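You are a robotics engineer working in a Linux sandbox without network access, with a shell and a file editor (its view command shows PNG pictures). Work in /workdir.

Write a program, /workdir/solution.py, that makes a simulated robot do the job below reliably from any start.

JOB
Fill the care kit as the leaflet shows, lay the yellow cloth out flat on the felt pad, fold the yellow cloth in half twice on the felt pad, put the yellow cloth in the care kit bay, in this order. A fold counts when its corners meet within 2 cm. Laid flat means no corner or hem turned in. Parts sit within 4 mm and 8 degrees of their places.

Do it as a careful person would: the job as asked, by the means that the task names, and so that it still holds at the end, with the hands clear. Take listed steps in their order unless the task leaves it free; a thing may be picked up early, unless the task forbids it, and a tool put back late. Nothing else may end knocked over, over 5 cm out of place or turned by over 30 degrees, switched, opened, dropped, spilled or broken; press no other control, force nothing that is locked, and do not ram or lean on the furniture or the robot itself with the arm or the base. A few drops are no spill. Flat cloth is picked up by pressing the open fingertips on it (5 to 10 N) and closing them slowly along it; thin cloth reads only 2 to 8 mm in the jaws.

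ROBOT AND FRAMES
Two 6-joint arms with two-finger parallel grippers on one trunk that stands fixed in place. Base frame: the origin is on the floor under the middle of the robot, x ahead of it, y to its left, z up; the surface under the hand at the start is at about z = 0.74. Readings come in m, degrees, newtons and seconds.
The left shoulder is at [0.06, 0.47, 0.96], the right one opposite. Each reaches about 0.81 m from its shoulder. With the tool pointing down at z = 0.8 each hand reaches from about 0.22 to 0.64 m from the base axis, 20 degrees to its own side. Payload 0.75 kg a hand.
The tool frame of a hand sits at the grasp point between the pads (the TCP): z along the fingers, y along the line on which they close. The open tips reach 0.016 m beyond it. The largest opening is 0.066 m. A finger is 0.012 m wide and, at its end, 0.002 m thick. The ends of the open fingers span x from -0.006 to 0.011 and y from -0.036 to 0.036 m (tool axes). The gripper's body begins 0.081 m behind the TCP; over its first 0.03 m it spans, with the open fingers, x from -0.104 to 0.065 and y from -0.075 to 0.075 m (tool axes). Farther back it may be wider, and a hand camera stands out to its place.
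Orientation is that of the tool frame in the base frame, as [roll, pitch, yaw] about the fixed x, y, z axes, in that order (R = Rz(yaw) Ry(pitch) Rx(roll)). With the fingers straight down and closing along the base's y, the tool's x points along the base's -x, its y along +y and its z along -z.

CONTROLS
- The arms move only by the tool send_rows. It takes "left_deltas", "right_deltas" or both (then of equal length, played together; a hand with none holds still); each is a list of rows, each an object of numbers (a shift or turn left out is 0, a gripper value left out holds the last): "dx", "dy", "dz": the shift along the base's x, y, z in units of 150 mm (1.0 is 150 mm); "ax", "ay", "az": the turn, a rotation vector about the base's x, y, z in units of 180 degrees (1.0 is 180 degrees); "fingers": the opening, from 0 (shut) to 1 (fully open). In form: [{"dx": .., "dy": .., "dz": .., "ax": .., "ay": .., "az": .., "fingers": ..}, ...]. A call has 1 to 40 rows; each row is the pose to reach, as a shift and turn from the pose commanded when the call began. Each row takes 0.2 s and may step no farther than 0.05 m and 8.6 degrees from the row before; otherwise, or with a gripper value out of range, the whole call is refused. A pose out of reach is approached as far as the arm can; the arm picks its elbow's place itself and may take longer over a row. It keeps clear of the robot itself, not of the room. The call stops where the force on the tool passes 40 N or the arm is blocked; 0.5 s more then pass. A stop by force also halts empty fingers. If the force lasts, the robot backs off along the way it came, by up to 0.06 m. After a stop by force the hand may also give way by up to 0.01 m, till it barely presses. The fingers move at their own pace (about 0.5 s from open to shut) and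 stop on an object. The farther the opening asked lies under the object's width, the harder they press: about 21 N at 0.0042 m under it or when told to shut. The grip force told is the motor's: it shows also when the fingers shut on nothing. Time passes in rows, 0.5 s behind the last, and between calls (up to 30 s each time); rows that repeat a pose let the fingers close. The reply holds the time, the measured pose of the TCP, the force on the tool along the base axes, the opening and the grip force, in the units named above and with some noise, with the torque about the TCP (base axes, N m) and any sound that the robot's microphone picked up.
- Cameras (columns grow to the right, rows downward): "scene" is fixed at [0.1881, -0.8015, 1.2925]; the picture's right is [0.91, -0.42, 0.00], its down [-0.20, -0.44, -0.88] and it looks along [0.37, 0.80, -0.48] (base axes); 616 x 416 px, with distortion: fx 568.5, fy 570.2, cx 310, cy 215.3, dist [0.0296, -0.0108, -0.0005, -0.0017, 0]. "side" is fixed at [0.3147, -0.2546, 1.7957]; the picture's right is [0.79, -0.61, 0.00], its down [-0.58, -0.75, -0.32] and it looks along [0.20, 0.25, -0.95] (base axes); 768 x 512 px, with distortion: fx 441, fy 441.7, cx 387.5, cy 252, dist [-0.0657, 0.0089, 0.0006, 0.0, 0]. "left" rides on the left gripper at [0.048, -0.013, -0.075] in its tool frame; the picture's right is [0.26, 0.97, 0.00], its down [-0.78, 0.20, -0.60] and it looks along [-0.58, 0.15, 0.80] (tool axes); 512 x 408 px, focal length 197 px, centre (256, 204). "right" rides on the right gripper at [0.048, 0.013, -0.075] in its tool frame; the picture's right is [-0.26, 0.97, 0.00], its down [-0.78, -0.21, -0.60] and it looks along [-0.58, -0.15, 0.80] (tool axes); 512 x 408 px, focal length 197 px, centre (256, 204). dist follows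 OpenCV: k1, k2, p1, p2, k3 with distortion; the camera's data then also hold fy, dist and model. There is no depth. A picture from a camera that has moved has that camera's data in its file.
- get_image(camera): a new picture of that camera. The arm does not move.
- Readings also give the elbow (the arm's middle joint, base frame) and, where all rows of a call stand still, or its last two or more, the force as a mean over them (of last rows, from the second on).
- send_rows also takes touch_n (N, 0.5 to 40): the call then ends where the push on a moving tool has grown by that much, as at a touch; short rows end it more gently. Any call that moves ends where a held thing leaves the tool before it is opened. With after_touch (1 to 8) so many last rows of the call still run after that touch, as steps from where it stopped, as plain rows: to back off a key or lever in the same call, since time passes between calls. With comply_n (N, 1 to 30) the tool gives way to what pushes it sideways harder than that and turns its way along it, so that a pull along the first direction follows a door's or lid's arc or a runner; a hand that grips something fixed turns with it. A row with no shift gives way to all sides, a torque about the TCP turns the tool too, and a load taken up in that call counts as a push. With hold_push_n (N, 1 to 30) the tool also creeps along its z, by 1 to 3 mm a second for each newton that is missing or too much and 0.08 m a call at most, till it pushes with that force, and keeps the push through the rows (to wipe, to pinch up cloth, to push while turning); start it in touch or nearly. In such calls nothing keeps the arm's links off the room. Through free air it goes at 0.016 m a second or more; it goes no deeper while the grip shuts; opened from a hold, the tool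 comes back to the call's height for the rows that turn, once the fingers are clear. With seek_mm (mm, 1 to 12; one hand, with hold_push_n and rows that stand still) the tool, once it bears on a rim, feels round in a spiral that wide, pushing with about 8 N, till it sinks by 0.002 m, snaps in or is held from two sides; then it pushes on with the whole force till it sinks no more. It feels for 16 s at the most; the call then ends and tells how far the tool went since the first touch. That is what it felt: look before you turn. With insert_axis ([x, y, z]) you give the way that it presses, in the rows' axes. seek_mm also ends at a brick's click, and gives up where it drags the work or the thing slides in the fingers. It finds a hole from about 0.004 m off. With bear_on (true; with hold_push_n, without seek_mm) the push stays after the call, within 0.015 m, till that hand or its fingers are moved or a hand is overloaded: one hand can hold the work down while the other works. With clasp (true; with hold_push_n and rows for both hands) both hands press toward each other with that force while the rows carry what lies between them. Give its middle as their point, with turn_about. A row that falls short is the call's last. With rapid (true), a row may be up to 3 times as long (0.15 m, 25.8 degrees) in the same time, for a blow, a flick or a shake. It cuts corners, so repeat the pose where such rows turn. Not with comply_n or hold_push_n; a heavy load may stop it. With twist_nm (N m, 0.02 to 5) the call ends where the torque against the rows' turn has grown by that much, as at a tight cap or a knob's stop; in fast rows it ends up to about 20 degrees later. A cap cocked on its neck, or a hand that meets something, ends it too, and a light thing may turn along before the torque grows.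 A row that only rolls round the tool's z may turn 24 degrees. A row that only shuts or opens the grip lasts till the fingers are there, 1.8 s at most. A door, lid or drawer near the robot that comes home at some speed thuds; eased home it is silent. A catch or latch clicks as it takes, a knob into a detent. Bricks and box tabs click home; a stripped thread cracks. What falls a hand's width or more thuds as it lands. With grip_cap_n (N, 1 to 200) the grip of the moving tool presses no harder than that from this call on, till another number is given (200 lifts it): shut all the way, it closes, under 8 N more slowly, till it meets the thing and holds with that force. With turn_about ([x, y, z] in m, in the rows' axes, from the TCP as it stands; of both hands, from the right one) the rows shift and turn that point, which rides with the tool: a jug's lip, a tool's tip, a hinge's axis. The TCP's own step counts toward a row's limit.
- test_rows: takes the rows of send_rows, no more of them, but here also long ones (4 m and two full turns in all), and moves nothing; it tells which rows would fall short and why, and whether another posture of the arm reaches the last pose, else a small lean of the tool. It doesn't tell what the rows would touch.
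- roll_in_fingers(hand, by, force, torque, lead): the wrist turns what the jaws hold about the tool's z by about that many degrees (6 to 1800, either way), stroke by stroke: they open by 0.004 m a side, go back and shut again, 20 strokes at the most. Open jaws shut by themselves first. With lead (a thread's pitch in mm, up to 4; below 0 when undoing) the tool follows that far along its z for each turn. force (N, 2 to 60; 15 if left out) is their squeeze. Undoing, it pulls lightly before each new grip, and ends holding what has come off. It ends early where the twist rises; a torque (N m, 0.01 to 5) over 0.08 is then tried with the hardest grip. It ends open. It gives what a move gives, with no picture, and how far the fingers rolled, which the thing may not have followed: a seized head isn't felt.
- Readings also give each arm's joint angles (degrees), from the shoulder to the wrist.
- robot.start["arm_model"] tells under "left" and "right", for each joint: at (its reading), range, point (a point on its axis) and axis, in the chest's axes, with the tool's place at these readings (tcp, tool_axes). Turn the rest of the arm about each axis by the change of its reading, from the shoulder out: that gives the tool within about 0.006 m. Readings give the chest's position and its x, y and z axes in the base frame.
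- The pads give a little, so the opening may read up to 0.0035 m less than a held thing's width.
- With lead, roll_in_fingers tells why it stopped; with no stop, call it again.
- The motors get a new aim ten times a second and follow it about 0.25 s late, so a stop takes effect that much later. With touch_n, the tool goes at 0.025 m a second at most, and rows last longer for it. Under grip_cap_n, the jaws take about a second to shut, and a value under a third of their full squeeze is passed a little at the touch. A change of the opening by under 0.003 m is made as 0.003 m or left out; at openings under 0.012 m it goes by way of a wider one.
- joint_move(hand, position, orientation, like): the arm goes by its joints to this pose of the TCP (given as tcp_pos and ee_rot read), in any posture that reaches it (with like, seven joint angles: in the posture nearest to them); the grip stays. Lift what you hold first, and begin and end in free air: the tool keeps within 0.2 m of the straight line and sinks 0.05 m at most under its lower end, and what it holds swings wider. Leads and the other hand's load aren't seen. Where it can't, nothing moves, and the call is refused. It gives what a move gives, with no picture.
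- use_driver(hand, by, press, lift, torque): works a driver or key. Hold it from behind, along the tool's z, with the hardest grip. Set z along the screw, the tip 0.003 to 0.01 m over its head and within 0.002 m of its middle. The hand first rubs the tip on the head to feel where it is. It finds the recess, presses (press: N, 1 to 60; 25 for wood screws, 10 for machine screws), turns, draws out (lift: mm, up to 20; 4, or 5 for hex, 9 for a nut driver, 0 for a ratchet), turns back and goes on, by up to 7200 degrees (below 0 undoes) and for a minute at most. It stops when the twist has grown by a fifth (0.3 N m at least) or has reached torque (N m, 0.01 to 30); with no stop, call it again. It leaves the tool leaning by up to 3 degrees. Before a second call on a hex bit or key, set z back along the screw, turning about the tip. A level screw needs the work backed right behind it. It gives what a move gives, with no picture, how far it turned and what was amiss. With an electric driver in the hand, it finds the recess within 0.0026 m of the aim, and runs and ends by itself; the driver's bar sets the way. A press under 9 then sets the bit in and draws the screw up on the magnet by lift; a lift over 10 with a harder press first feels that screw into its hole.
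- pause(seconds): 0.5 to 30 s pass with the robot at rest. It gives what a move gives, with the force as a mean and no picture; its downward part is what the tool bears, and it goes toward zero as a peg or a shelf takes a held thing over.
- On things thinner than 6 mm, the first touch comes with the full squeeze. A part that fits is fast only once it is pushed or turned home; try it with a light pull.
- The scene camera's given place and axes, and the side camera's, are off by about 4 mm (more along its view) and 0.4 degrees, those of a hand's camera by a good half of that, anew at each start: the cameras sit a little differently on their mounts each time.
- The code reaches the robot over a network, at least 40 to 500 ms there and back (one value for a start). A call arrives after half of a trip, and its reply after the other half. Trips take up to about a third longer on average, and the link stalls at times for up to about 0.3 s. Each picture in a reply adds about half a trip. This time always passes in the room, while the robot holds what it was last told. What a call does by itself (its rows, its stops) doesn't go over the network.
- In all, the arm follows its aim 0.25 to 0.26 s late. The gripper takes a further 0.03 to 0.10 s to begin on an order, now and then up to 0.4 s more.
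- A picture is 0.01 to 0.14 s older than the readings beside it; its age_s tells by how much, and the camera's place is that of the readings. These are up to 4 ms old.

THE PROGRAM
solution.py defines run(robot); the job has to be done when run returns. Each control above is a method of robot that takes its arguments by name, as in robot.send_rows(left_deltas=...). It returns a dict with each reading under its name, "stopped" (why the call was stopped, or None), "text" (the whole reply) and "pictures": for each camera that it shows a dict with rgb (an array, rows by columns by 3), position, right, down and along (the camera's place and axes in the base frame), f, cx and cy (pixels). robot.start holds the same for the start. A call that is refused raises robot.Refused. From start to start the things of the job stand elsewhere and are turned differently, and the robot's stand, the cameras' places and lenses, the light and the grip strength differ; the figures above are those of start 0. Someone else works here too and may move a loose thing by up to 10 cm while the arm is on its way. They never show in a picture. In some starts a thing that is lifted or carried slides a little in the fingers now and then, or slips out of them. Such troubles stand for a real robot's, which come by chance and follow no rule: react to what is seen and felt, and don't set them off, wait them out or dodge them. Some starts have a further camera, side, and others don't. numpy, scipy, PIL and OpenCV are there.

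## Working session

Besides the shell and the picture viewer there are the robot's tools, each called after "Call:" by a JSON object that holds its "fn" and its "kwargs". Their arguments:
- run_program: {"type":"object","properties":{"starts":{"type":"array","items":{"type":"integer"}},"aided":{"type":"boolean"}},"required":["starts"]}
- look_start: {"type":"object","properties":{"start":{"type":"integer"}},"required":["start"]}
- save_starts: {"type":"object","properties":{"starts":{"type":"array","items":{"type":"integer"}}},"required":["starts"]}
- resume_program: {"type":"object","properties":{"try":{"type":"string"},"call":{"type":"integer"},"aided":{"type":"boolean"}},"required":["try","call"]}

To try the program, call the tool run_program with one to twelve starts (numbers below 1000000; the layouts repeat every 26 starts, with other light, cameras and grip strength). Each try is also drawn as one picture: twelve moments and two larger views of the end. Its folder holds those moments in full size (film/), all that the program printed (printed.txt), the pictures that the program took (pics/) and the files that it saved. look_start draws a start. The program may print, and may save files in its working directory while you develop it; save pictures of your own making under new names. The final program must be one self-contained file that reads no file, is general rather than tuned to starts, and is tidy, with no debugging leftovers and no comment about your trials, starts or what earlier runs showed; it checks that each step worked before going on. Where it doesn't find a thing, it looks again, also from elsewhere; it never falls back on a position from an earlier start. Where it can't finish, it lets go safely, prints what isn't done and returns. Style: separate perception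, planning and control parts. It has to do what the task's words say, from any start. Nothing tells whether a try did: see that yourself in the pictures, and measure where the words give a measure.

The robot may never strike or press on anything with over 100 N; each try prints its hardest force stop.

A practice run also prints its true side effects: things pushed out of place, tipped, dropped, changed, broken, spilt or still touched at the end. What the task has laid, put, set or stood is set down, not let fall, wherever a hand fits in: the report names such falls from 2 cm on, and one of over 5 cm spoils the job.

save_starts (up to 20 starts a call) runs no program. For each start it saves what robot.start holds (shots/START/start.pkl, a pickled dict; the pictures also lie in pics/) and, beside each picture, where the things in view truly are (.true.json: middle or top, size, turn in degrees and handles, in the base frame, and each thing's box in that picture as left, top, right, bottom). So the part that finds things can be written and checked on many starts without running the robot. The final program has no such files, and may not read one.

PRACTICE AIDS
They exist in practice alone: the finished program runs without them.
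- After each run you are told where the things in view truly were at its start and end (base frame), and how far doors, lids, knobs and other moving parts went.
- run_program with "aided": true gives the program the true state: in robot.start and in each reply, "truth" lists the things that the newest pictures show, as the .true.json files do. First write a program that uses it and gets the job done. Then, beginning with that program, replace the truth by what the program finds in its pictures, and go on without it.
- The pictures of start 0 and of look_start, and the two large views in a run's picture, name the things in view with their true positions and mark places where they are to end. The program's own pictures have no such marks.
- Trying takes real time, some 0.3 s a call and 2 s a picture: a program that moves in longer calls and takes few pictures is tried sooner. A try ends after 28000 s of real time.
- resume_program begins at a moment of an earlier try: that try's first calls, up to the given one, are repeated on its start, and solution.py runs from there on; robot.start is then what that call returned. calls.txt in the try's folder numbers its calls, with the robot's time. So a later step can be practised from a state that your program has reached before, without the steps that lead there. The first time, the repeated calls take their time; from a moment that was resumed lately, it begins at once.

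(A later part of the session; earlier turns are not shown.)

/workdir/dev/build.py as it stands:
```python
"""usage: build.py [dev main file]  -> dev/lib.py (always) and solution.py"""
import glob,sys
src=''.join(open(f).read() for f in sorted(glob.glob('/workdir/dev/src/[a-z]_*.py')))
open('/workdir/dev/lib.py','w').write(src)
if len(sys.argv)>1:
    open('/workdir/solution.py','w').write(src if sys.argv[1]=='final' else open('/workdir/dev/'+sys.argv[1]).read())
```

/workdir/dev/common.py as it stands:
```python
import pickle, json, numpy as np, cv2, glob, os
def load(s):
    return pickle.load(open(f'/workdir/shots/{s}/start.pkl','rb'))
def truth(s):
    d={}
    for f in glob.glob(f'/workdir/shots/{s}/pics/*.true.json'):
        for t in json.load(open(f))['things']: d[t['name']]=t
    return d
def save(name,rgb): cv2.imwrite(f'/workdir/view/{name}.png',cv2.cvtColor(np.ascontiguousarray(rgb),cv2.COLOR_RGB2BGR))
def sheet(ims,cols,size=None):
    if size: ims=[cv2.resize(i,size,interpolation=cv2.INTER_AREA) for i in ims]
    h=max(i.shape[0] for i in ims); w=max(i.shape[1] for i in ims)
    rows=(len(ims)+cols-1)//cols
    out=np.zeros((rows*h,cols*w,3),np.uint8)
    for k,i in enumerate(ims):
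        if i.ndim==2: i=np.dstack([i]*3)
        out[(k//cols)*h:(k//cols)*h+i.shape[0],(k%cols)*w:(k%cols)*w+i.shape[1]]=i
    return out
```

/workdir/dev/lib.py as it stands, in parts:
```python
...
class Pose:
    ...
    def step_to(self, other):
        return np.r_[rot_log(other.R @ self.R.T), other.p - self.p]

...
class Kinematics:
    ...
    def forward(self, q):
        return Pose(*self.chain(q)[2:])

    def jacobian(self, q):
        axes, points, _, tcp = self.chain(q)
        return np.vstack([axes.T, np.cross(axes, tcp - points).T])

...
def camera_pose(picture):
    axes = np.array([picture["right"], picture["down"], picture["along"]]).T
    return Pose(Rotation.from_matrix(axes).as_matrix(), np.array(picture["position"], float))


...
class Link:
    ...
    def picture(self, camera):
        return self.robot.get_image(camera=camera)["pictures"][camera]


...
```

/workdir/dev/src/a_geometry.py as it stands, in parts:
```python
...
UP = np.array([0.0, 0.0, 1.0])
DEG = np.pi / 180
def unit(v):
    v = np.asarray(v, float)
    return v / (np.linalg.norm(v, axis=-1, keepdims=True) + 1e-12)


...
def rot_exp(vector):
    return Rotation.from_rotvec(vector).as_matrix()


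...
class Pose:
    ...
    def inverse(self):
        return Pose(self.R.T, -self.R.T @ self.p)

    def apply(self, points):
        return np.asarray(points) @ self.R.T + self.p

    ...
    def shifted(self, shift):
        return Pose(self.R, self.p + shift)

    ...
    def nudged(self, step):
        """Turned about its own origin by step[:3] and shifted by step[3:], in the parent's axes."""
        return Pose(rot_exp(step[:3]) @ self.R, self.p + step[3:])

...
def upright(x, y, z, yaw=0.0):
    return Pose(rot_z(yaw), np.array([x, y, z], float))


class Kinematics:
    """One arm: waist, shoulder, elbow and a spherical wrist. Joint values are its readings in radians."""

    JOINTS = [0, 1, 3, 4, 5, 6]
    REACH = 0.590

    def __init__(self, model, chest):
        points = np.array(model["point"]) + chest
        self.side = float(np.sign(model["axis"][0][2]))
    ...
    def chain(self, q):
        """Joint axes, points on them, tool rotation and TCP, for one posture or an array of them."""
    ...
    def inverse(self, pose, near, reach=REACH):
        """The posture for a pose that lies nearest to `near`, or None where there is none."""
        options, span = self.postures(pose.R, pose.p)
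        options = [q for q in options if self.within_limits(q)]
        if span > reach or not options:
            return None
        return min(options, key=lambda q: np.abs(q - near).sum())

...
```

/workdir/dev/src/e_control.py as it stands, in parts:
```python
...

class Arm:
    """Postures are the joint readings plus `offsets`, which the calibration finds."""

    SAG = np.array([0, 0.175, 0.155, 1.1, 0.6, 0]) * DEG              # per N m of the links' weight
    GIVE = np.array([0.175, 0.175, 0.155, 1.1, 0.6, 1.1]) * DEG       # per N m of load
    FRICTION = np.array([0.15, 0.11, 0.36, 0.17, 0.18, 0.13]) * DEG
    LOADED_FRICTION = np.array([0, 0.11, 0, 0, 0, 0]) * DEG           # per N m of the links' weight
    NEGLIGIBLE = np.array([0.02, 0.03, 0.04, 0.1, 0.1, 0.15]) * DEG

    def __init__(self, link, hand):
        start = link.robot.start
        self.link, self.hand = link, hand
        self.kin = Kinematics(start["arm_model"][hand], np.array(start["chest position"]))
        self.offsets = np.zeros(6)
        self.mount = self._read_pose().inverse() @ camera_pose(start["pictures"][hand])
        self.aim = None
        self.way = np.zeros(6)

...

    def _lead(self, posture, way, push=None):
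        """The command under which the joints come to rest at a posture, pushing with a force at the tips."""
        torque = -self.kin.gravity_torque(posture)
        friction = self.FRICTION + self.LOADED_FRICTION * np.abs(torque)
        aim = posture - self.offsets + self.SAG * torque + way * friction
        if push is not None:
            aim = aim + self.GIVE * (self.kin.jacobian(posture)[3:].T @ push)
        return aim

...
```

View /workdir/view/a.png

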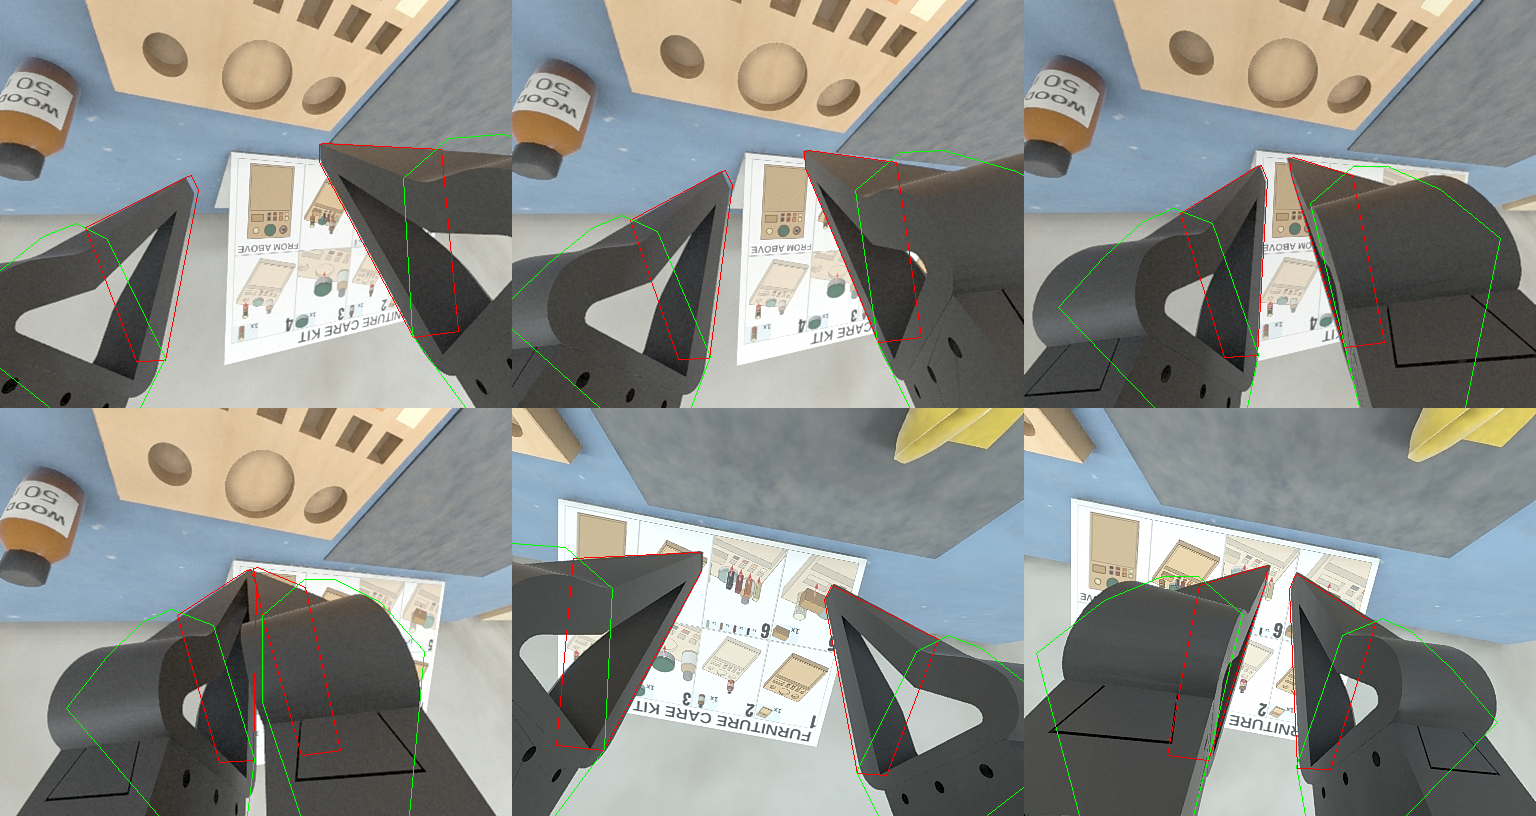

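```bash
cd /workdir/dev; python - <<'EOF'
s=open('src/a_geometry.py').read()
s=s.replace('''class Kinematics:''','''def freedom(pose, turns=(), shifts=(), pivot=None):
    """Nudges of a pose, one a column: turns about axes through a pivot, and shifts."""
    arm = np.zeros(3) if pivot is None else pose.p - pivot
    columns = [np.r_[turn, np.cross(turn, arm)] for turn in turns]
    return np.array(columns + [np.r_[0, 0, 0, shift] for shift in shifts]).T


def sliding(pose, shift, turn):
    """The freedom of a thing that rests on a level surface."""
    return freedom(pose, [UP * turn], np.eye(3)[:2] * shift)


class Kinematics:''')
open('src/a_geometry.py','w').write(s)
EOF
cat > src/b_models.py <<'EOF'


# ======================================================================================
# Models: the shapes and colours of the things of the job, and of the gripper
# ======================================================================================

TABLE = 0.74
TABLE_TOP = np.array([[0.24, -0.58, TABLE], [0.92, -0.58, TABLE], [0.92, 0.60, TABLE], [0.24, 0.60, TABLE]])
TABLE_COLOUR = np.array([120.0, 150.0, 176.0])

# Mean and spread of log(red / green), log(blue / green) and log(brightness), with the table at TABLE_COLOUR.
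MATERIALS = {
    "table": ([-0.21, 0.15, 5.03], [0.06, 0.04, 0.15]),
    "felt": ([-0.02, 0.03, 4.65], [0.05, 0.05, 0.20]),
    "wood": ([0.18, -0.25, 5.25], [0.08, 0.12, 0.25]),
    "cork": ([0.18, -0.30, 5.10], [0.08, 0.12, 0.30]),
    "paper": ([0.0, 0.0, 5.45], [0.04, 0.05, 0.20]),
    "label": ([0.0, 0.03, 5.00], [0.06, 0.06, 0.40]),
    "cloth": ([0.15, -1.00, 5.10], [0.08, 0.30, 0.25]),
    "amber": ([0.55, -0.60, 4.40], [0.15, 0.30, 0.35]),
    "black": ([0.0, 0.03, 4.00], [0.08, 0.08, 0.40]),
    "lid": ([-0.45, -0.18, 4.60], [0.18, 0.08, 0.30]),
    "steel": ([-0.10, 0.05, 4.60], [0.12, 0.10, 0.45]),
    "handle": ([0.45, -0.25, 4.40], [0.15, 0.18, 0.35]),
    "brass": ([0.20, -0.45, 4.70], [0.12, 0.22, 0.35]),
    "bristle": ([0.05, -0.15, 5.20], [0.05, 0.10, 0.30]),
    "green": ([-0.25, -0.20, 4.95], [0.08, 0.06, 0.25]),
    "cream": ([0.03, -0.15, 5.15], [0.06, 0.10, 0.35]),
    "orange": ([0.45, -0.55, 4.80], [0.12, 0.22, 0.35]),
    "red": ([0.80, -0.03, 4.50], [0.22, 0.10, 0.35]),
}


@dataclass
class Outline:
    """Points on edges. `contrast` weighs the colours so that they rise toward an edge's left, seen
    from above; where it is zero, any change of colour counts."""

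    points: np.ndarray
    along: np.ndarray
    contrast: np.ndarray

    def where(self, keep):
        return Outline(self.points[keep], self.along[keep], self.contrast[keep])

    @staticmethod
    def of_lines(corners, spacing, contrast=(0, 0, 0)):
        points, along = [], []
        for a, b in zip(corners[:-1], corners[1:]):
            count = max(1, round(np.linalg.norm(b - a) / spacing))
            points += [a + (b - a) * (i + 1) / (count + 1) for i in range(count)]
            along += [unit(b - a)] * count
        return Outline(np.array(points), np.array(along), np.tile(np.array(contrast, float), (len(points), 1)))

    @staticmethod
    def join(outlines):
        return Outline(*[np.vstack([getattr(o, name) for o in outlines]) for name in ("points", "along", "contrast")])


@dataclass
class Solid:
    """An upright prism. `half` is (radius,) or the half sides of a rectangle."""

    material: str
    bottom: float
    top: float
    half: tuple
    centre: tuple = (0.0, 0.0)

    @property
    def round(self):
        return len(self.half) == 1

    def rim(self, height):
        """The corners round the prism, anticlockwise, the first one repeated."""
        if self.round:
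            angles = np.linspace(0, 2 * np.pi, 41)
            corners = self.half[0] * np.c_[np.cos(angles), np.sin(angles)]
        else:
            corners = np.array([[1, 1], [-1, 1], [-1, -1], [1, -1], [1, 1]]) * self.half
        return np.c_[corners + self.centre, np.full(len(corners), height)]

    def distance(self, points):
        flat = np.abs(points[..., :2] - self.centre)
        if self.round:
            side = np.hypot(flat[..., 0], flat[..., 1]) - self.half[0]
        else:
            side = np.maximum(flat[..., 0] - self.half[0], flat[..., 1] - self.half[1])
        end = np.maximum(self.bottom - points[..., 2], points[..., 2] - self.top)
        return np.where((side > 0) & (end > 0), np.hypot(side, end), np.maximum(side, end))

    def skin(self, spacing):
        """Patches of the surface: their middles, and their outward normals times their areas."""
        points, faces = [], []
        rim = self.rim(0)[::2] if self.round else self.rim(0)
        layers = max(1, round((self.top - self.bottom) / spacing))
        for a, b in zip(rim[:-1], rim[1:]):
            count = max(1, round(np.linalg.norm(b - a) / spacing))
            for i, j in itertools.product(range(count), range(layers)):
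                height = self.bottom + (self.top - self.bottom) * (j + 0.5) / layers
                points.append(a + (b - a) * (i + 0.5) / count + UP * height)
                faces.append(np.cross(b - a, UP) / count * (self.top - self.bottom) / layers)
        sides = 2 * np.resize(self.half, 2)
        counts = np.maximum(2, np.round(sides / spacing)).astype(int)
        for cell in itertools.product(*map(range, counts)):
            place = ((np.array(cell) + 0.5) / counts - 0.5) * sides
            if not self.round or np.hypot(*place) < self.half[0]:
                points += [np.r_[place + self.centre, self.top], np.r_[place + self.centre, self.bottom]]
                faces += [UP * np.prod(sides / counts), -UP * np.prod(sides / counts)]
        return np.array(points), np.array(faces)

    def outline(self, eye, spacing):
        """The edges and outlines that face an eye."""
        low, high = self.rim(self.bottom), self.rim(self.top)
        facing = (np.cross(np.diff(low, axis=0), UP) * (eye - low[:-1])).sum(1) > 0
        lines = []
        for i, (front, before) in enumerate(zip(facing, np.roll(facing, 1))):
            if front != before or (front and not self.round):
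                lines.append([low[i], high[i]])
            if front or eye[2] < self.bottom:
                lines.append(low[i:i + 2])
            if front or eye[2] > self.top:
                lines.append(high[i:i + 2])
        return Outline.join([Outline.of_lines(np.array(line), spacing) for line in lines])


class Shape:
    """Solids stacked in a frame whose origin is the middle of the foot."""

    def __init__(self, solids, spacing=0.003, markings=None):
        self.solids, self.spacing, self.markings = solids, spacing, markings
        self.height = max(solid.top for solid in solids)
        self.radius = max(np.linalg.norm(solid.half) for solid in solids)
        self.round = all(solid.round for solid in solids)
        self.corners = np.vstack([solid.rim(z) for solid in solids for z in (solid.bottom, solid.top)])
        self.skin = []
        for solid in solids:
            points, faces = solid.skin(spacing)
            bare = self.distance(points + 0.0005 * unit(faces)) > 0
            self.skin.append((solid.material, points[bare], faces[bare]))

    def distance(self, points):
        return np.min([solid.distance(points) for solid in self.solids], axis=0)

    def outline(self, eye):
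        return self.markings or Outline.join([solid.outline(eye, self.spacing) for solid in self.solids])


@dataclass
class Thing:
    shape: Shape
    pose: Pose

    def distance(self, points):
        return self.shape.distance(self.pose.local(points))

    @property
    def middle(self):
        return self.pose.apply(UP * self.shape.height / 2)


@dataclass
class Part:
    """A part of the kit. Its pocket is a hollow in the tray's frame, in which it stands turned by `turn`."""

    name: str
    shape: Shape
    pocket: Solid
    turn: float = 0.0
    swatch: tuple = None


TRAY_HEIGHT = 0.026
BAY = Solid("wood", 0.006, TRAY_HEIGHT, (0.088, 0.088), (-0.054, 0.0))


def _pocket(u, v, depth, *half):
    return Solid("wood", TRAY_HEIGHT - depth, TRAY_HEIGHT, half, (u, v))


def _stick(colour, v, swatch):
    shape = Shape([Solid(colour, 0, 0.056, (0.007, 0.007))])
    return Part(f"{colour} filler stick", shape, _pocket(0.068, v, 0.020, 0.0078, 0.0078), swatch=swatch)


# In the order of the leaflet. A stick's hole is the one beside the swatch of its colour.
PARTS = [
    Part("small oil bottle",
         Shape([Solid("amber", 0, 0.011, (0.017,)), Solid("label", 0.011, 0.042, (0.017,)),
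                Solid("amber", 0.042, 0.056, (0.017,)), Solid("amber", 0.056, 0.070, (0.011,)),
                Solid("black", 0.070, 0.086, (0.010,))]),
         _pocket(0.116, 0.062, 0.018, 0.0179)),
    Part("beeswax tin",
         Shape([Solid("steel", 0, 0.015, (0.025,)), Solid("lid", 0.015, 0.024, (0.0255,))], 0.004),
         _pocket(0.116, 0.002, 0.010, 0.026)),
    Part("round wax dauber",
         Shape([Solid("handle", 0, 0.040, (0.012,)), Solid("brass", 0.040, 0.052, (0.012,)),
                Solid("bristle", 0.052, 0.073, (0.013,))]),
         _pocket(0.116, -0.060, 0.018, 0.01285)),
    Part("cork rubbing block", Shape([Solid("cork", 0, 0.032, (0.025, 0.014))]),
         _pocket(0.064, -0.056, 0.014, 0.015, 0.026), turn=np.pi / 2),
    _stick("cream", 0.074, (0, 0.5, 0.5)),
    _stick("orange", 0.047, (0, -0.3, -0.7)),
    _stick("red", 0.020, (0, -0.8, -0.2)),
    _stick("black", -0.007, (-0.7, -0.3, 0)),
]


def _tray():
    body, darker = Solid("wood", 0, TRAY_HEIGHT, (0.150, 0.096)), (-0.5, -0.4, -0.1)
    lines = [Outline.of_lines(body.rim(TRAY_HEIGHT), 0.006, (1, 0, -0.3)),
             Outline.of_lines(BAY.rim(TRAY_HEIGHT), 0.007, darker)]
    for part in PARTS:
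        lines.append(Outline.of_lines(part.pocket.rim(TRAY_HEIGHT), 0.004, darker))
        if part.swatch:
            swatch = Solid("wood", 0, 0, (0.006, 0.008), (0.0483, part.pocket.centre[1]))
            lines.append(Outline.of_lines(swatch.rim(TRAY_HEIGHT), 0.004, part.swatch))
    return Shape([body], 0.012, Outline.join(lines))


def _pad():
    body = Solid("felt", 0, 0.003, (0.175, 0.185))
    return Shape([body], 0.02, Outline.of_lines(body.rim(body.top), 0.005, (0.3, -0.3, -1)))


TRAY = _tray()
PAD = _pad()
STICK_BLOCK = Shape([Solid("green", 0, 0.018, (0.048, 0.040))], 0.006)

# One finger in the tool's frame, y counted from its inner face, as two convex pieces.
FINGER = [
    np.array([[7.3, 0.9, 17.3], [7.3, 3, 17.3], [-1.2, 0, 15.5], [-27.9, 7.8, -53.4], [18.1, 6.6, -37.4],
              [14, 14, -14], [19, 19, -30], [-28, 20, -53]]) / 1000,
    np.array([[18, 6.6, -37], [21, 19, -31], [22, 27, -35], [23, 36, -44], [24, 40, -56], [22, 7, -62],
              [-28, 7.8, -53], [-28, 60, -70], [-20, 8, -75]]) / 1000,
]
# Its straight edges that show against the room, on the camera's side of the hand and on the other.
FINGER_EDGES = np.array([[[-1.2, 0, 15.5], [-27.9, 7.8, -53.4]], [[7.3, 3, 17.3], [14, 14, -14]]]) / 1000
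EOF
cat > src/c_perception.py <<'EOF'


# ======================================================================================
# Perception: pictures, and the fitting of shapes to their colours and edges
# ======================================================================================

RANDOM = np.random.default_rng(0)
ODD_COLOUR = 0.05      # the density of colours that no material explains


def camera_pose(picture):
    axes = np.array([picture["right"], picture["down"], picture["along"]]).T
    return Pose(Rotation.from_matrix(axes).as_matrix(), np.array(picture["position"], float))


def sample(image, pixels):
    """An image's values at fractional pixels of any shape; zero outside it."""
    flat = pixels.reshape(-1, 2).astype(np.float32)
    padded = np.vstack([flat, np.zeros((-len(flat) % 1000, 2), np.float32)]).reshape(-1, 1000, 2)
    values = cv2.remap(image, padded, None, cv2.INTER_LINEAR)
    return values.reshape(padded.size // 2, -1)[:len(flat)].reshape(pixels.shape[:-1] + image.shape[2:])


def table_gain(rgb):
    """How much brighter than TABLE_COLOUR the table shows in a picture, by channel."""
    colours = rgb[::2, ::2].reshape(-1, 3).astype(float)
    blue = colours[(colours[:, 2] > 1.22 * colours[:, 0]) & (colours[:, 1] > colours[:, 0]) & (colours[:, 2] > 80)]
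    return np.median(blue, axis=0) / TABLE_COLOUR if len(blue) > 500 else np.ones(3)


class View:
    """A picture with the camera's pose, in colours that are evened out by the gain."""

    def __init__(self, picture, pose, gain):
        self.pose = pose
        self.focal = np.array([picture["f"], picture.get("fy", picture["f"])])
        self.centre = np.array([picture["cx"], picture["cy"]]) - 0.5
        rgb = np.ascontiguousarray(picture["rgb"])
        if "dist" in picture:
            matrix = np.vstack([np.c_[np.diag(self.focal), self.centre], UP])
            rgb = cv2.undistort(rgb, matrix, np.array(picture["dist"], float))
        self.rgb = (rgb / gain).astype(np.float32)
        self.clear = np.zeros(rgb.shape[:2], np.float32)
        self.clear[2:-2, 2:-2] = 1
        self.expect([])

    def project(self, points):
        return self.project_local(self.pose.local(points))

    def project_local(self, points):
        return points[..., :2] / np.maximum(points[..., 2:], 0.004) * self.focal + self.centre

    def rays(self, pixels):
        flat = (np.asarray(pixels) - self.centre) / self.focal
        return np.concatenate([flat, np.ones_like(flat[..., :1])], -1) @ self.pose.R.T

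    def on_level(self, pixels, height):
        rays = self.rays(pixels)
        return self.pose.p + rays * (height - self.pose.p[2]) / np.minimum(rays[..., 2:], -1e-3)

    def paint(self, image, points, value, margin=0):
        """Fills the picture of the convex hull of points."""
        local = self.pose.local(points)
        ahead, behind = local[local[:, 2] > 0.004], local[local[:, 2] <= 0.004]
        if len(ahead):
            a, b = ahead[:, None], behind[None]
            crossings = (a + (b - a) * (a[..., 2:] - 0.004) / (a[..., 2:] - b[..., 2:])).reshape(-1, 3)
            pixels = self.project_local(np.vstack([ahead, crossings]))
            hull = cv2.convexHull(np.round(pixels).astype(np.int32))
            cv2.fillConvexPoly(image, hull, value)
            if margin:
                cv2.polylines(image, [hull], True, value, 2 * margin)

    def hide_fingers(self, tool, gap):
        for piece, side in itertools.product(FINGER, (1, -1)):
            self.paint(self.clear, tool.apply((piece + [0, gap / 2, 0]) * [1, side, 1]), 0, margin=2)

    def likelihood(self, material):
        if material not in self._likelihoods:
            logs = np.log(cv2.GaussianBlur(self.rgb, (0, 0), 0.6) + 8)
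            tone = np.dstack([logs[..., 0] - logs[..., 1], logs[..., 2] - logs[..., 1], np.log(self.rgb.mean(2) + 8)])
            mean, spread = np.array(MATERIALS[material], np.float32)
            misfit = (((tone - mean) / spread) ** 2).sum(2)
            self._likelihoods[material] = (1 + misfit / 7) ** -5 / (14 * spread.prod()) + np.float32(ODD_COLOUR)
        return self._likelihoods[material]

    def expect(self, grounds, covers=()):
        """Tells what lies behind a thing that is looked for, and what may stand before it."""
        self.grounds, self.covers = list(grounds), list(covers)
        self._likelihoods, self._evidence = {}, {}

    def evidence(self, material):
        """By pixel, how much better a material explains the colour than what is expected there."""
        if "ground" not in self._evidence:
            ground, known = self.likelihood("table").copy(), np.zeros_like(self.clear)
            self.paint(known, TABLE_TOP, 1)
            for thing in self.grounds:
                area = np.zeros_like(known)
                self.paint(area, thing.pose.apply(thing.shape.corners), 1, margin=1)
                ground = np.where(area > 0, np.maximum(ground, self.likelihood(thing.shape.solids[0].material)), ground)
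            for thing in self.covers:
                self.paint(known, thing.pose.apply(thing.shape.corners), 0)
            self.known, self._evidence["ground"] = known * self.clear, ground
        if material not in self._evidence:
            odds = np.log(self.likelihood(material) / self._evidence["ground"])
            self._evidence[material] = np.dstack([np.clip(odds, -3, 5) * self.known, self.known])
        return self._evidence[material]

    def sees(self, points, things):
        """Which points are neither behind the fingers nor behind one of the things."""
        seen = (sample(self.clear, self.project(points)) > 0.99) & (self.pose.local(points)[:, 2] > 0.02)
        sight = points[:, None] + unit(self.pose.p - points)[:, None] * np.arange(0.003, 0.13, 0.004)[:, None]
        for thing in things:
            seen &= thing.distance(sight).min(1) > -0.0004
        return seen


def colour_match(views, shape, R, p, thin=1):
    """For many poses: the summed evidence for the shape, and the pixels that it was seen in."""
    total = np.zeros((len(p), 2))
    for view in views:
        turned = (view.pose.R.T @ R).astype(np.float32).swapaxes(-1, -2)
        origin = view.pose.local(p).astype(np.float32)[:, None]
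        for material, points, faces in shape.skin:
            local = points[::thin].astype(np.float32) @ turned + origin
            facing = -(local * (faces[::thin].astype(np.float32) @ turned)).sum(-1)
            area = np.maximum(facing, 0) / np.maximum(local[..., 2], 0.03) ** 3 * view.focal.prod() * thin
            total += np.einsum("ij,ijk->ik", area, sample(view.evidence(material), view.project_local(local)))
    return total.T


def climb(score, pose, basis, rounds=10, count=200):
    """Cross-entropy search for the nudge of a pose, within about `basis`, that scores best."""
    size = basis.shape[1]
    mean, spread = np.zeros(size), np.eye(size)
    for turn in range(rounds):
        draws = RANDOM.multivariate_normal(mean, spread, count)
        steps = draws @ basis.T
        scores = score(rot_exp(steps[:, :3]) @ pose.R, pose.p + steps[:, 3:], turn / rounds)
        best = draws[np.argsort(-scores * (1 - 0.002 * np.sign(scores) * (draws ** 2).sum(1)))[:count // 8]]
        mean, spread = best.mean(0), 0.75 * np.cov(best.T) + 0.25 * spread
    return mean


def fit_colours(views, thing, basis, thin=3):
    best = climb(lambda R, p, _: colour_match(views, thing.shape, R, p, thin)[0], thing.pose, basis)
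    return Thing(thing.shape, thing.pose.nudged(basis @ best))


def colour_support(views, thing):
    """The mean evidence for a thing, and the number of pixels that it rests on."""
    evidence, pixels = colour_match(views, thing.shape, thing.pose.R[None], thing.pose.p[None])[:, 0]
    return evidence / (pixels + 20), pixels


def edge_frames(view, points, along):
    """The pixels of edge points given in the camera's frame, and the edges' left normals there."""
    pixels = view.project_local(points)
    tangents = unit(view.project_local(points + 1e-3 * along) - pixels)
    return pixels, np.stack([tangents[..., 1], -tangents[..., 0]], -1)


def colour_rise(change, contrast):
    signed = np.any(contrast != 0, axis=-1)
    return np.where(signed, (change * contrast).sum(-1), np.linalg.norm(change, axis=-1) / 1.5)


def find_edges(view, outline, pose, reach):
    """For each point, its pixel, its normal, how far along that the edge lies, and whether there is one."""
    local = view.pose.inverse() @ pose
    pixels, normals = edge_frames(view, local.apply(outline.points), outline.along @ local.R.T)
    steps = np.arange(-reach - 1.25, reach + 1.3, 0.5)
    lines = pixels[:, None] + steps[:, None] * normals[:, None]
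    aside = normals[:, None, ::-1] * [1, -1]
    profile = sum(sample(view.rgb, lines + k * aside) for k in (-1, 0, 1)) / 3
    rise = colour_rise(profile[:, 3:] - profile[:, :-3], outline.contrast[:, None])
    places = (steps[3:] + steps[:-3]) / 2
    peak = np.argmax(rise[:, 1:-1] * np.exp(-0.5 * (places[1:-1] / reach) ** 2), axis=1) + 1
    before, best, after = (rise[np.arange(len(peak)), peak + k] for k in (-1, 0, 1))
    offsets = places[peak] + 0.25 * (before - after) / np.minimum(before - 2 * best + after, -1e-6)
    return pixels, normals, offsets, (best > 7) & (best >= before) & (best >= after)


@dataclass
class Fit:
    pose: Pose
    step: np.ndarray          # in units of the basis
    doubt: np.ndarray         # its covariance
    support: float            # the share of the visible outline that lies on edges
    count: int


def fit_edges(view, outline, pose, basis, reaches=(4, 3, 2, 2), step=None, noise=0.8):
    """Nudges a pose within about `basis` till its outline lies on the picture's edges."""
    size = basis.shape[1]
    step = np.zeros(size) if step is None else step
    if len(outline.points) < 5:
        return Fit(pose, np.zeros(size), np.eye(size), 0.0, 0)
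    for reach in reaches:
        moved = pose.nudged(basis @ step)
        pixels, normals, offsets, found = find_edges(view, outline, moved, reach)
        points = moved.apply(outline.points)
        lateral = normals * view.focal
        gradient = np.c_[lateral, -(normals * (pixels - view.centre)).sum(1)] @ view.pose.R.T
        gradient /= view.pose.local(points)[:, 2:]
        A = np.c_[np.cross(points - moved.p, gradient), gradient] @ basis
        change = np.zeros(size)
        for scale in reach * np.array([0.6, 0.4, 0.25, 0.25]):
            misses = offsets - A @ change
            weights = found / (1 + (misses / scale) ** 2) / noise ** 2
            doubt = np.linalg.inv(A.T * weights @ A + np.eye(size))
            change = doubt @ (A.T * weights @ offsets - step)
        step = step + change
    hits = found & (np.abs(offsets - A @ change) < 0.8)
    return Fit(pose.nudged(basis @ step), step, doubt, hits.mean(), hits.sum())


def seek_edges(view, outline, pose, basis, blur=4.0):
    """A rough step toward the picture's edges, from too far off for `fit_edges`."""
    outline = outline.where(slice(None, None, 1 + len(outline.points) // 300))

    def score(R, p, progress):
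        width = max(1.0, blur * (1 - progress))
        smooth = cv2.GaussianBlur(view.rgb, (0, 0), width)
        turned = (view.pose.R.T @ R).swapaxes(-1, -2)
        pixels, normals = edge_frames(view, outline.points @ turned + view.pose.local(p)[:, None], outline.along @ turned)
        change = sample(smooth, pixels + width * normals) - sample(smooth, pixels - width * normals)
        return (np.tanh(colour_rise(change, outline.contrast) / 25) * sample(view.clear, pixels)).sum(1)

    return climb(score, pose, basis, rounds=12, count=320)


def visible_outline(view, thing, others=()):
    outline = thing.shape.outline(thing.pose.local(view.pose.p))
    return outline.where(view.sees(thing.pose.apply(outline.points), [thing, *others]))


def search(views, shape, rests, spacing, turns, area=None):
    """The best pose of a shape on the table. `rests` are its ways to lie there, as poses over the origin."""
    low, high = area if area is not None else ([0.30, -0.54], [0.84, 0.54])
    places = np.stack(np.meshgrid(*[np.arange(a, b + spacing, spacing) for a, b in zip(low, high)], [0]), -1)
    places = places.reshape(-1, 3)
    thin = max(1, sum(len(points) for _, points, _ in shape.skin) // 70) | 1
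    candidates = []
    for rest, turn in itertools.product(rests, turns):
        pose = upright(0, 0, 0, turn) @ rest
        scores = colour_match(views, shape, pose.R[None], places + pose.p, thin)[0]
        candidates.append((scores.max(), pose.shifted(places[np.argmax(scores)])))
    things = []
    for _, pose in sorted(candidates, key=lambda candidate: -candidate[0])[:3]:
        basis = freedom(pose, [UP * 0.25], np.eye(3)[:2] * spacing, pivot=Thing(shape, pose).middle)
        things.append(fit_colours(views, Thing(shape, pose), basis))
    return max(things, key=lambda thing: np.prod(colour_support(views, thing)))


class Calibration:
    """A Kalman filter over what is not known of the arms, and over the places of the tray and the pad.

    Each arm has constant joint offsets, play that changes with its posture, and its camera's seat."""

    SPREADS = {"offsets": np.array([1.5, 1.5, 2.0, 3.0, 3.0, 3.0]) * DEG,
               "play": np.array([0.08, 0.10, 0.12, 0.2, 0.2, 0.2]) * DEG,
               "seat": np.r_[np.full(3, 0.25 * DEG), np.full(3, 0.003)]}
    LOOSE = np.array([8 * DEG, 0.03, 0.03])

    def __init__(self, hands, landmarks):
        sizes = [((hand, kind), 6) for hand in hands for kind in self.SPREADS] + [(name, 3) for name in landmarks]
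        ends = np.cumsum([size for _, size in sizes])
        self.at = {key: slice(end - size, end) for (key, size), end in zip(sizes, ends)}
        self.state = np.zeros(ends[-1])
        self.doubt = np.diag(np.concatenate([self.SPREADS.get(key[1], self.LOOSE) for key, _ in sizes]) ** 2)

    def offsets(self, hand):
        return self.state[self.at[hand, "offsets"]] + self.state[self.at[hand, "play"]]

    def seat(self, hand):
        return self.state[self.at[hand, "seat"]]

    def landmark(self, name):
        yaw, x, y = self.state[self.at[name]]
        return upright(x, y, TABLE, yaw)

    def loosen(self, key, spread, kept=1.0):
        at = self.at[key]
        self.state[at] *= kept
        self.doubt[at] *= kept
        self.doubt[:, at] *= kept
        self.doubt[at, at] += np.diag(np.square(spread))

    def place(self, name, pose):
        self.loosen(name, self.LOOSE, kept=0)
        self.state[self.at[name]] = pose.yaw, pose.p[0], pose.p[1]

    def moved(self, hand, angle):
        kept = np.exp(-angle / (40 * DEG))
        self.loosen((hand, "play"), self.SPREADS["play"] * np.sqrt(1 - kept ** 2), kept)

    def effects(self, eye, pose, landmark=None):
        """How each unknown moves a thing in the sight of a hand's camera; without a landmark, the hand itself."""
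        axes, points, R, _ = eye.kin.chain(eye.posture)
        J = np.zeros((6, len(self.state)))
        J[:, self.at[eye.hand, "seat"]] = -freedom(pose, R.T, R.T, pivot=eye.camera.p)
        if landmark:
            joints = -np.vstack([axes.T, np.cross(axes, pose.p - points).T])
            J[:, self.at[eye.hand, "offsets"]] = J[:, self.at[eye.hand, "play"]] = joints
            J[:, self.at[landmark]] = sliding(pose, 1, 1)
        return J

    def basis(self, J):
        return np.linalg.cholesky(J @ self.doubt @ J.T + 1e-12 * np.eye(6))

    def learn(self, J, step, doubt=None):
        gain = self.doubt @ np.linalg.solve(self.basis(J), J).T
        self.state += gain @ step
        if doubt is not None:
            self.doubt -= gain @ (np.eye(6) - doubt) @ gain.T
EOF
python build.py
```

```text
(no output)
```

```bash
cd /workdir/dev; cat >> src/c_perception.py <<'EOF'


class Hand:
    """Where a hand and its camera truly are, by its readings and the calibration."""

    def __init__(self, link, hand, calibration):
        start = link.robot.start
        self.link, self.hand, self.calibration = link, hand, calibration
        self.kin = Kinematics(start["arm_model"][hand], np.array(start["chest position"]))
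        self.mount = self._read_pose().inverse() @ camera_pose(start["pictures"][hand])
        self.gain = None
        self.last_look = self.joints

    def _read_pose(self):
        readings = self.link.readings
        rotation = Rotation.from_euler("xyz", readings[self.hand + "_ee_rot"], degrees=True)
        return Pose(rotation.as_matrix(), np.array(readings[self.hand + "_tcp_pos"]))

    @property
    def joints(self):
        """The joint readings, sharpened by the finer reading of the tool's place."""
        q = np.array(self.link.readings[self.hand + "_joint angles"])[Kinematics.JOINTS] * DEG
        weights = np.repeat([1 / (0.1 * DEG), 1 / 0.00015], 3)
        A = np.vstack([self.kin.jacobian(q) * weights[:, None], np.eye(6) / (0.04 * DEG)])
        b = np.r_[self.kin.forward(q).step_to(self._read_pose()) * weights, np.zeros(6)]
        return q + np.linalg.lstsq(A, b, rcond=None)[0]

    @property
    def offsets(self):
        return self.calibration.offsets(self.hand)

    @property
    def posture(self):
        return self.joints + self.offsets

    @property
    def pose(self):
        return self.kin.forward(self.posture)

    @property
    def seat(self):
        return self.mount.nudged(self.calibration.seat(self.hand))

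    @property
    def camera(self):
        return self.pose @ self.seat

    @property
    def gap(self):
        return self.link.readings[self.hand + "_finger_gap"]

    def look(self):
        picture = self.link.picture(self.hand)
        self.calibration.moved(self.hand, np.abs(self.joints - self.last_look).max())
        self.last_look = self.joints
        if self.gain is None:
            self.gain = table_gain(picture["rgb"])
        view = View(picture, self.camera, self.gain)
        view.hide_fingers(self.pose, self.gap)
        return view

    def register_fingers(self, view):
        """Finds the camera's seat from the empty fingers in a picture."""
        outline = Outline.join([Outline.of_lines((edge + [0, self.gap / 2, 0]) * [1, side, 1], 0.001)
                                for edge in FINGER_EDGES for side in (1, -1)])
        masked, view.clear = view.clear, np.ones_like(view.clear)
        J = self.calibration.effects(self, self.pose)
        basis = self.calibration.basis(J)
        step = seek_edges(view, outline, self.pose, basis)
        fit = fit_edges(view, outline, self.pose, basis, step=step, noise=2.0)
        view.clear = masked
        if fit.support > 0.5:
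            self.calibration.learn(J, fit.step, fit.doubt)
            view.pose = self.camera
        return fit

    def register(self, view, name, shape, others=(), rough=False):
        """Corrects the calibration, and the view's pose with it, by a landmark. Tells whether that was seen."""
        before = self.calibration.state.copy()
        for stage in ("colours", "outline", "edges", "last")[0 if rough else 3:]:
            thing = Thing(shape, self.calibration.landmark(name))
            J = self.calibration.effects(self, thing.pose, name)
            basis, outline = self.calibration.basis(J), visible_outline(view, thing, others)
            if len(outline.points) < 30:
                break
            if stage == "colours":
                step = climb(lambda R, p, _: colour_match([view], shape, R, p, 3)[0], thing.pose, 1.5 * basis) * 1.5
            elif stage == "outline":
                step = seek_edges(view, outline, thing.pose, 0.5 * basis) * 0.5
            else:
                fit = fit_edges(view, outline, thing.pose, basis)
                step = fit.step
                self.fit = fit
                if stage == "last" and fit.support > 0.6 and step @ step < 40:
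                    self.calibration.learn(J, step, fit.doubt)
                    view.pose = self.camera
                    return True
            self.calibration.learn(J, step)
            view.pose = self.camera
        self.calibration.state = before
        view.pose = self.camera
        return False
EOF
python - <<'EOF'
s=open('src/e_control.py').read()
a=s.index('    def __init__(self, link, hand):'); b=s.index('    def _lead(')
s=s[:a]+'''    def __init__(self, link, hand, calibration):
        super().__init__(link, hand, calibration)
        self.aim = None
        self.way = np.zeros(6)

'''+s[b:]
s=s.replace('class Arm:\n    """Postures are the joint readings plus `offsets`, which the calibration finds."""','class Arm(Hand):\n    """Moves a hand. `aim` is the commanded posture, which leads the true one by sag and friction."""')
open('src/e_control.py','w').write(s)
EOF
cat > off.py <<'EOF'
from common import *; from lib import *; import time
class FakeRobot: pass
class FakeLink:
    def __init__(s,D): s.robot=FakeRobot(); s.robot.start=D['start']; s.readings=D['start']
    def at(s,e): s.e=e; s.readings=e['read']
    def picture(s,c): return s.e['pic']
def draw(view,pts=(),col=(0,255,0),im=None,z=1):
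    if im is None: im=cv2.resize(np.clip(view.rgb,0,255).astype(np.uint8),None,fx=z,fy=z,interpolation=cv2.INTER_CUBIC)
    for u in view.project(np.reshape(pts,(-1,3))):
        if abs(u).max()<5000: cv2.circle(im,tuple(int(round((a+.5)*z-.5)) for a in u),0,col,-1)
    return im
SURV=sorted(glob.glob('/workdir/runs/01[78]_*/log.pkl'))
EOF
cat > t10.py <<'EOF'
from off import *
import sys
out={}
for f in SURV:
    D=pickle.load(open(f,'rb')); L=FakeLink(D); C=Calibration(['left','right'],['tray','pad']); H={h:Hand(L,h,C) for h in('left','right')}; known={}; ims=[]; t0=time.time(); print(f); V=[]
    for i,e in enumerate(D['log'][:12]):
        L.at(e); h=H[e['cam']]; v=h.look(); msg=''
        if i in(0,1,7,8) :
            ft=h.register_fingers(v); msg+=f'fing {ft.support:.2f} {(C.seat(h.hand)[3:]*1000).round(1)} '
        for name,shape in(('tray',TRAY),('pad',PAD)):
            if name not in known:
                if (name,i) not in(('tray',0),('pad',7)): continue
                th=search([v],shape,[upright(0,0,TABLE)],.03,np.arange(-60,61,30)*DEG if name=='tray' else [0]); C.place(name,th.pose); known[name]=1
            P=C.landmark(name); J=C.effects(h,P,name); B=C.basis(J); rough=np.linalg.norm(B[3:])>.004; h.fit=None; T0=h.pose
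            ok=h.register(v,name,shape,rough=rough)
            if h.fit: msg+=f'| {name} r{int(rough)} {int(ok)} sup {h.fit.support:.2f} n {h.fit.count} chi {h.fit.step@h.fit.step:.1f} d {np.linalg.norm(T0.step_to(h.pose)[3:])*1000:.1f} '
        print(' ',i,msg); im=None
        for name,shape in(('tray',TRAY),('pad',PAD)):
            if name in known: P=C.landmark(name); im=draw(v,P.apply(visible_outline(v,Thing(shape,P)).points),im=im)
        ims.append(im); V.append((e,v.pose,h.pose,h.gain,h.gap))
    T=D['log'][-1]['truth']; print('  tray',C.landmark('tray').p.round(4),round(C.landmark('tray').yaw/DEG,1),T['care kit tray']['centre'],T['care kit tray']['yaw']+90,'pad',C.landmark('pad').p.round(4),round(C.landmark('pad').yaw/DEG,1),round(time.time()-t0,1))
    for h in H: print('  ',h,(C.state[C.at[h,'offsets']]/DEG).round(1),(C.seat(h)[:3]/DEG).round(2))
    out[f]=(V,C.landmark('tray'),C.landmark('pad'),T)
    if f==SURV[0]: save('a',sheet(ims,4,(384,306)))
pickle.dump(out,open('surv.pkl','wb'))
EOF
python build.py; python t10.py
```

```text
/workdir/runs/017_start0/log.pkl
  0 fing 0.26 [0. 0. 0.] | tray r1 1 sup 0.99 n 389 chi 0.0 d 7.7 
  1 fing 0.25 [-0.1 -0.2 -0.1] | tray r1 1 sup 0.92 n 388 chi 0.0 d 0.8 
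  2 | tray r1 1 sup 0.95 n 246 chi 0.2 d 1.6 
  3 | tray r1 1 sup 0.96 n 372 chi 0.1 d 1.3 
  4 | tray r0 1 sup 0.96 n 130 chi 0.4 d 0.4 
  5 | tray r0 1 sup 0.92 n 265 chi 0.5 d 0.3 
  6 | tray r0 1 sup 0.94 n 236 chi 0.7 d 0.5 
  7 fing 0.35 [0. 0. 0.] | tray r1 1 sup 0.94 n 274 chi 0.0 d 3.1 | pad r1 1 sup 1.00 n 138 chi 0.0 d 1.7 
  8 fing 0.32 [ 0.5 -1.4  0.1] | pad r1 1 sup 1.00 n 125 chi 0.1 d 1.1 
  9 | pad r1 1 sup 0.89 n 101 chi 0.0 d 3.2 
  10 | tray r1 1 sup 0.91 n 318 chi 1.0 d 2.8 | pad r0 1 sup 0.99 n 170 chi 1.2 d 0.4 
  11 | tray r0 1 sup 0.97 n 317 chi 4.6 d 4.2 | pad r0 1 sup 0.96 n 101 chi 1.0 d 0.2 
  tray [ 0.4961 -0.109   0.74  ] -5.3 [0.501, -0.112, 0.753] -5.0 pad [0.5504 0.2182 0.74  ] -0.1 5.1
   left [ 2.1  0.2 -0.  -5.6  1.   3.3] [ 0.06 -0.18 -0.03]
   right [-0.7  0.2 -0.3  2.5  1.7  0.3] [ 0.02 -0.02  0.  ]
/workdir/runs/018_start13/log.pkl
  0 fing 0.91 [ 0.8  3.1 -1.1] | tray r1 1 sup 0.91 n 457 chi 0.0 d 1.5 
  1 fing 0.94 [ 0.7  3.2 -1. ] | tray r1 1 sup 0.95 n 419 chi 0.0 d 1.2 
  2 | tray r1 1 sup 0.89 n 196 chi 0.1 d 0.9 
  3 | tray r0 1 sup 0.88 n 418 chi 0.8 d 0.6 
  4 | tray r0 1 sup 0.91 n 434 chi 1.6 d 0.7 
  5 | tray r0 1 sup 0.89 n 314 chi 0.2 d 0.3 
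  6 | tray r0 1 sup 0.92 n 142 chi 0.6 d 0.5 
  7 fing 0.83 [ 4.  -0.2 -9.3] | tray r1 1 sup 0.91 n 126 chi 0.4 d 5.4 | pad r1 1 sup 1.00 n 217 chi 0.0 d 1.4 
  8 fing 0.92 [ 3.7 -0.2 -8.5] | pad r0 1 sup 1.00 n 182 chi 0.4 d 0.9 
  9 | tray r1 1 sup 0.84 n 400 chi 0.0 d 2.6 | pad r0 1 sup 0.98 n 151 chi 1.6 d 1.2 
  10 | tray r1 1 sup 0.82 n 346 chi 0.0 d 0.7 | pad r0 1 sup 1.00 n 189 chi 5.2 d 0.8 
  11 | tray r0 1 sup 0.91 n 379 chi 0.8 d 0.6 | pad r0 1 sup 1.00 n 112 chi 0.8 d 0.3 
  tray [ 0.5623 -0.1262  0.74  ] -1.1 [0.562, -0.122, 0.753] -1.0 pad [0.6078 0.211  0.74  ] -0.4 4.5
   left [ 0.1  0.3 -0.4  0.9 -1.1  2.2] [-0.02 -0.06  0.08]
   right [-0.1  0.2 -0.1 -0.7  0.4  1.3] [ 0.02 -0.11 -0.11]
/workdir/runs/018_start18/log.pkl
  0 fing 0.86 [0.4 0.1 2.8] | tray r1 1 sup 0.85 n 405 chi 0.0 d 3.5 
  1 fing 0.83 [0.3 0.2 3. ] | tray r1 1 sup 0.89 n 443 chi 0.1 d 0.7 
  2 | tray r0 1 sup 0.88 n 320 chi 0.4 d 0.9 
  3 | tray r0 1 sup 0.86 n 373 chi 1.7 d 0.7 
  4 | tray r0 1 sup 0.90 n 185 chi 0.4 d 0.5 
  5 | tray r0 1 sup 0.92 n 126 chi 0.3 d 0.5 
  6 | tray r0 1 sup 0.85 n 113 chi 0.2 d 0.2 
  7 fing 0.88 [ 0.8 -0.8 -5.2] | tray r1 1 sup 0.96 n 267 chi 0.0 d 7.7 | pad r1 1 sup 1.00 n 169 chi 0.0 d 5.2 
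  8 fing 0.89 [ 0.5 -0.8 -4.2] | pad r0 1 sup 1.00 n 184 chi 0.4 d 0.7 
  9 | tray r1 1 sup 0.88 n 369 chi 0.0 d 1.1 | pad r0 1 sup 1.00 n 131 chi 0.5 d 0.6 
  10 | tray r1 1 sup 0.90 n 337 chi 0.1 d 1.2 | pad r0 1 sup 1.00 n 134 chi 0.2 d 0.2 
  11 | tray r0 1 sup 0.97 n 405 chi 0.8 d 0.5 | pad r0 1 sup 0.99 n 82 chi 4.6 d 0.4 
  tray [ 0.4714 -0.0449  0.74  ] -5.3 [0.472, -0.046, 0.753] -5.0 pad [0.5544 0.2668 0.74  ] -0.1 5.0
   left [ 0.5 -0.1  0.4 -1.5 -0.4  1.3] [-0.17 -0.07  0.01]
   right [-0.5  0.1 -0.3  1.6  0.5 -0.5] [0.11 0.05 0.05]
/workdir/runs/018_start3/log.pkl
  0 fing 0.91 [0.3 3.1 1.9] | tray r1 0 sup 0.20 n 102 chi 0.1 d 0.0 
  1 fing 0.90 [0.3 3.1 2. ] | tray r1 0 sup 0.17 n 50 chi 0.1 d 0.0 
  2 | tray r1 0 sup 0.29 n 57 chi 2.2 d 0.0 
  3 | tray r1 0 sup 0.30 n 120 chi 0.8 d 0.0 
  4 | tray r1 0 sup 0.17 n 50 chi 0.2 d 0.0 
  5 | tray r1 1 sup 0.79 n 111 chi 0.0 d 0.8 
  6 | tray r1 1 sup 0.77 n 30 chi 0.0 d 9.4 
  7 fing 0.81 [ 1.4  0.1 -5. ] | tray r1 1 sup 0.91 n 201 chi 0.0 d 8.9 | pad r1 1 sup 1.00 n 177 chi 0.0 d 3.0 
  8 fing 0.86 [ 0.9  0.1 -3.9] | tray r1 1 sup 0.92 n 325 chi 0.1 d 5.1 | pad r0 1 sup 0.98 n 209 chi 2.8 d 2.9 
  9 | tray r1 1 sup 0.86 n 379 chi 0.5 d 4.7 | pad r0 1 sup 1.00 n 133 chi 2.5 d 1.2 
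  10 | tray r1 1 sup 0.85 n 395 chi 0.2 d 1.2 | pad r0 1 sup 1.00 n 136 chi 0.4 d 0.4 
  11 | tray r0 1 sup 0.88 n 358 chi 1.9 d 2.7 | pad r0 1 sup 0.64 n 28 chi 8.7 d 0.6 
  tray [0.5788 0.0335 0.74  ] 1.2 [0.575, 0.036, 0.753] 1.0 pad [0.5595 0.3624 0.74  ] -0.2 7.1
   left [-0.1  0.1 -0.2  1.1 -1.3 -1.3] [ 0.04  0.01 -0.05]
   right [ 0.1  0.2  1.1 -0.1 -1.8  0.3] [-0.09 -0.1  -0.  ]
/workdir/runs/018_start7/log.pkl
  0 fing 0.95 [ 2.8  3.  -2. ] | tray r1 1 sup 0.99 n 459 chi 0.0 d 2.3 
  1 fing 0.93 [ 2.8  3.1 -2. ] | tray r1 1 sup 0.94 n 371 chi 0.0 d 0.8 
  2 | tray r0 1 sup 0.94 n 268 chi 2.3 d 1.8 
  3 | tray r0 1 sup 0.95 n 445 chi 0.2 d 0.7 
  4 | tray r0 1 sup 0.95 n 478 chi 0.8 d 0.4 
  5 | tray r0 1 sup 0.94 n 334 chi 0.7 d 0.8 
  6 | tray r0 1 sup 0.93 n 255 chi 1.0 d 0.8 
  7 fing 0.89 [-1.8  1.4 -1.3] | tray r1 1 sup 0.89 n 85 chi 0.0 d 6.2 | pad r1 1 sup 0.99 n 175 chi 0.0 d 2.3 
  8 fing 0.87 [-2.4  1.4  0.1] | pad r0 1 sup 1.00 n 159 chi 1.6 d 1.5 
  9 | tray r1 1 sup 0.93 n 460 chi 0.6 d 0.9 | pad r0 1 sup 1.00 n 170 chi 1.0 d 1.2 
  10 | tray r1 1 sup 0.93 n 335 chi 0.3 d 1.2 | pad r0 1 sup 0.99 n 121 chi 1.4 d 0.5 
  11 | tray r0 1 sup 0.94 n 380 chi 1.6 d 1.0 | pad r0 1 sup 0.99 n 99 chi 0.2 d 0.1 
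  tray [ 0.5118 -0.1612  0.74  ] 3.0 [0.511, -0.157, 0.753] 4.0 pad [0.5585 0.1606 0.74  ] -0.5 4.8
   left [ 0.4  0.1 -0.1  0.5 -1.8 -1.7] [-0.08  0.26  0.07]
   right [-0.9 -0.1  0.6  0.9 -0.1 -3.7] [-0.16 -0.18  0.04]
/workdir/runs/018_start9/log.pkl
  0 fing 0.93 [-1.2  0.9 -1.8] | tray r1 1 sup 0.97 n 435 chi 0.0 d 6.0 
  1 fing 0.96 [-1.2  1.  -1.8] | tray r1 1 sup 0.96 n 454 chi 0.0 d 1.4 
  2 | tray r1 1 sup 0.97 n 394 chi 0.2 d 2.5 
  3 | tray r1 1 sup 0.92 n 315 chi 0.3 d 3.8 
  4 | tray r0 1 sup 0.93 n 70 chi 0.7 d 0.7 
  5 | tray r0 1 sup 0.95 n 82 chi 0.1 d 0.3 
  6 | tray r0 1 sup 0.89 n 64 chi 0.1 d 0.2 
  7 fing 0.91 [-1.2  0.  -2.7] | tray r1 1 sup 0.97 n 303 chi 0.0 d 7.1 | pad r1 1 sup 0.99 n 177 chi 0.1 d 1.4 
  8 fing 0.84 [-1.6 -0.  -1.6] | tray r0 1 sup 0.90 n 200 chi 1.4 d 1.6 | pad r0 1 sup 0.99 n 204 chi 4.6 d 1.8 
  9 | tray r1 1 sup 0.92 n 407 chi 0.3 d 1.2 | pad r0 1 sup 1.00 n 136 chi 2.4 d 0.5 
  10 | tray r1 1 sup 0.93 n 404 chi 0.2 d 0.9 | pad r0 1 sup 0.99 n 132 chi 1.5 d 0.3 
  11 | tray r0 1 sup 0.96 n 397 chi 0.5 d 1.0 | pad r0 1 sup 0.64 n 32 chi 11.2 d 0.6 
  tray [0.4935 0.0573 0.74  ] -3.1 [0.492, 0.053, 0.753] -3.0 pad [0.5551 0.3694 0.74  ] 0.3 5.6
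   left [-0.2  0.1  0.1 -0.7  0.3  0.3] [-0.14 -0.07 -0.01]
   right [-0.4  0.4 -0.8  2.2 -0.6 -0.5] [ 0.14 -0.07 -0.06]
```

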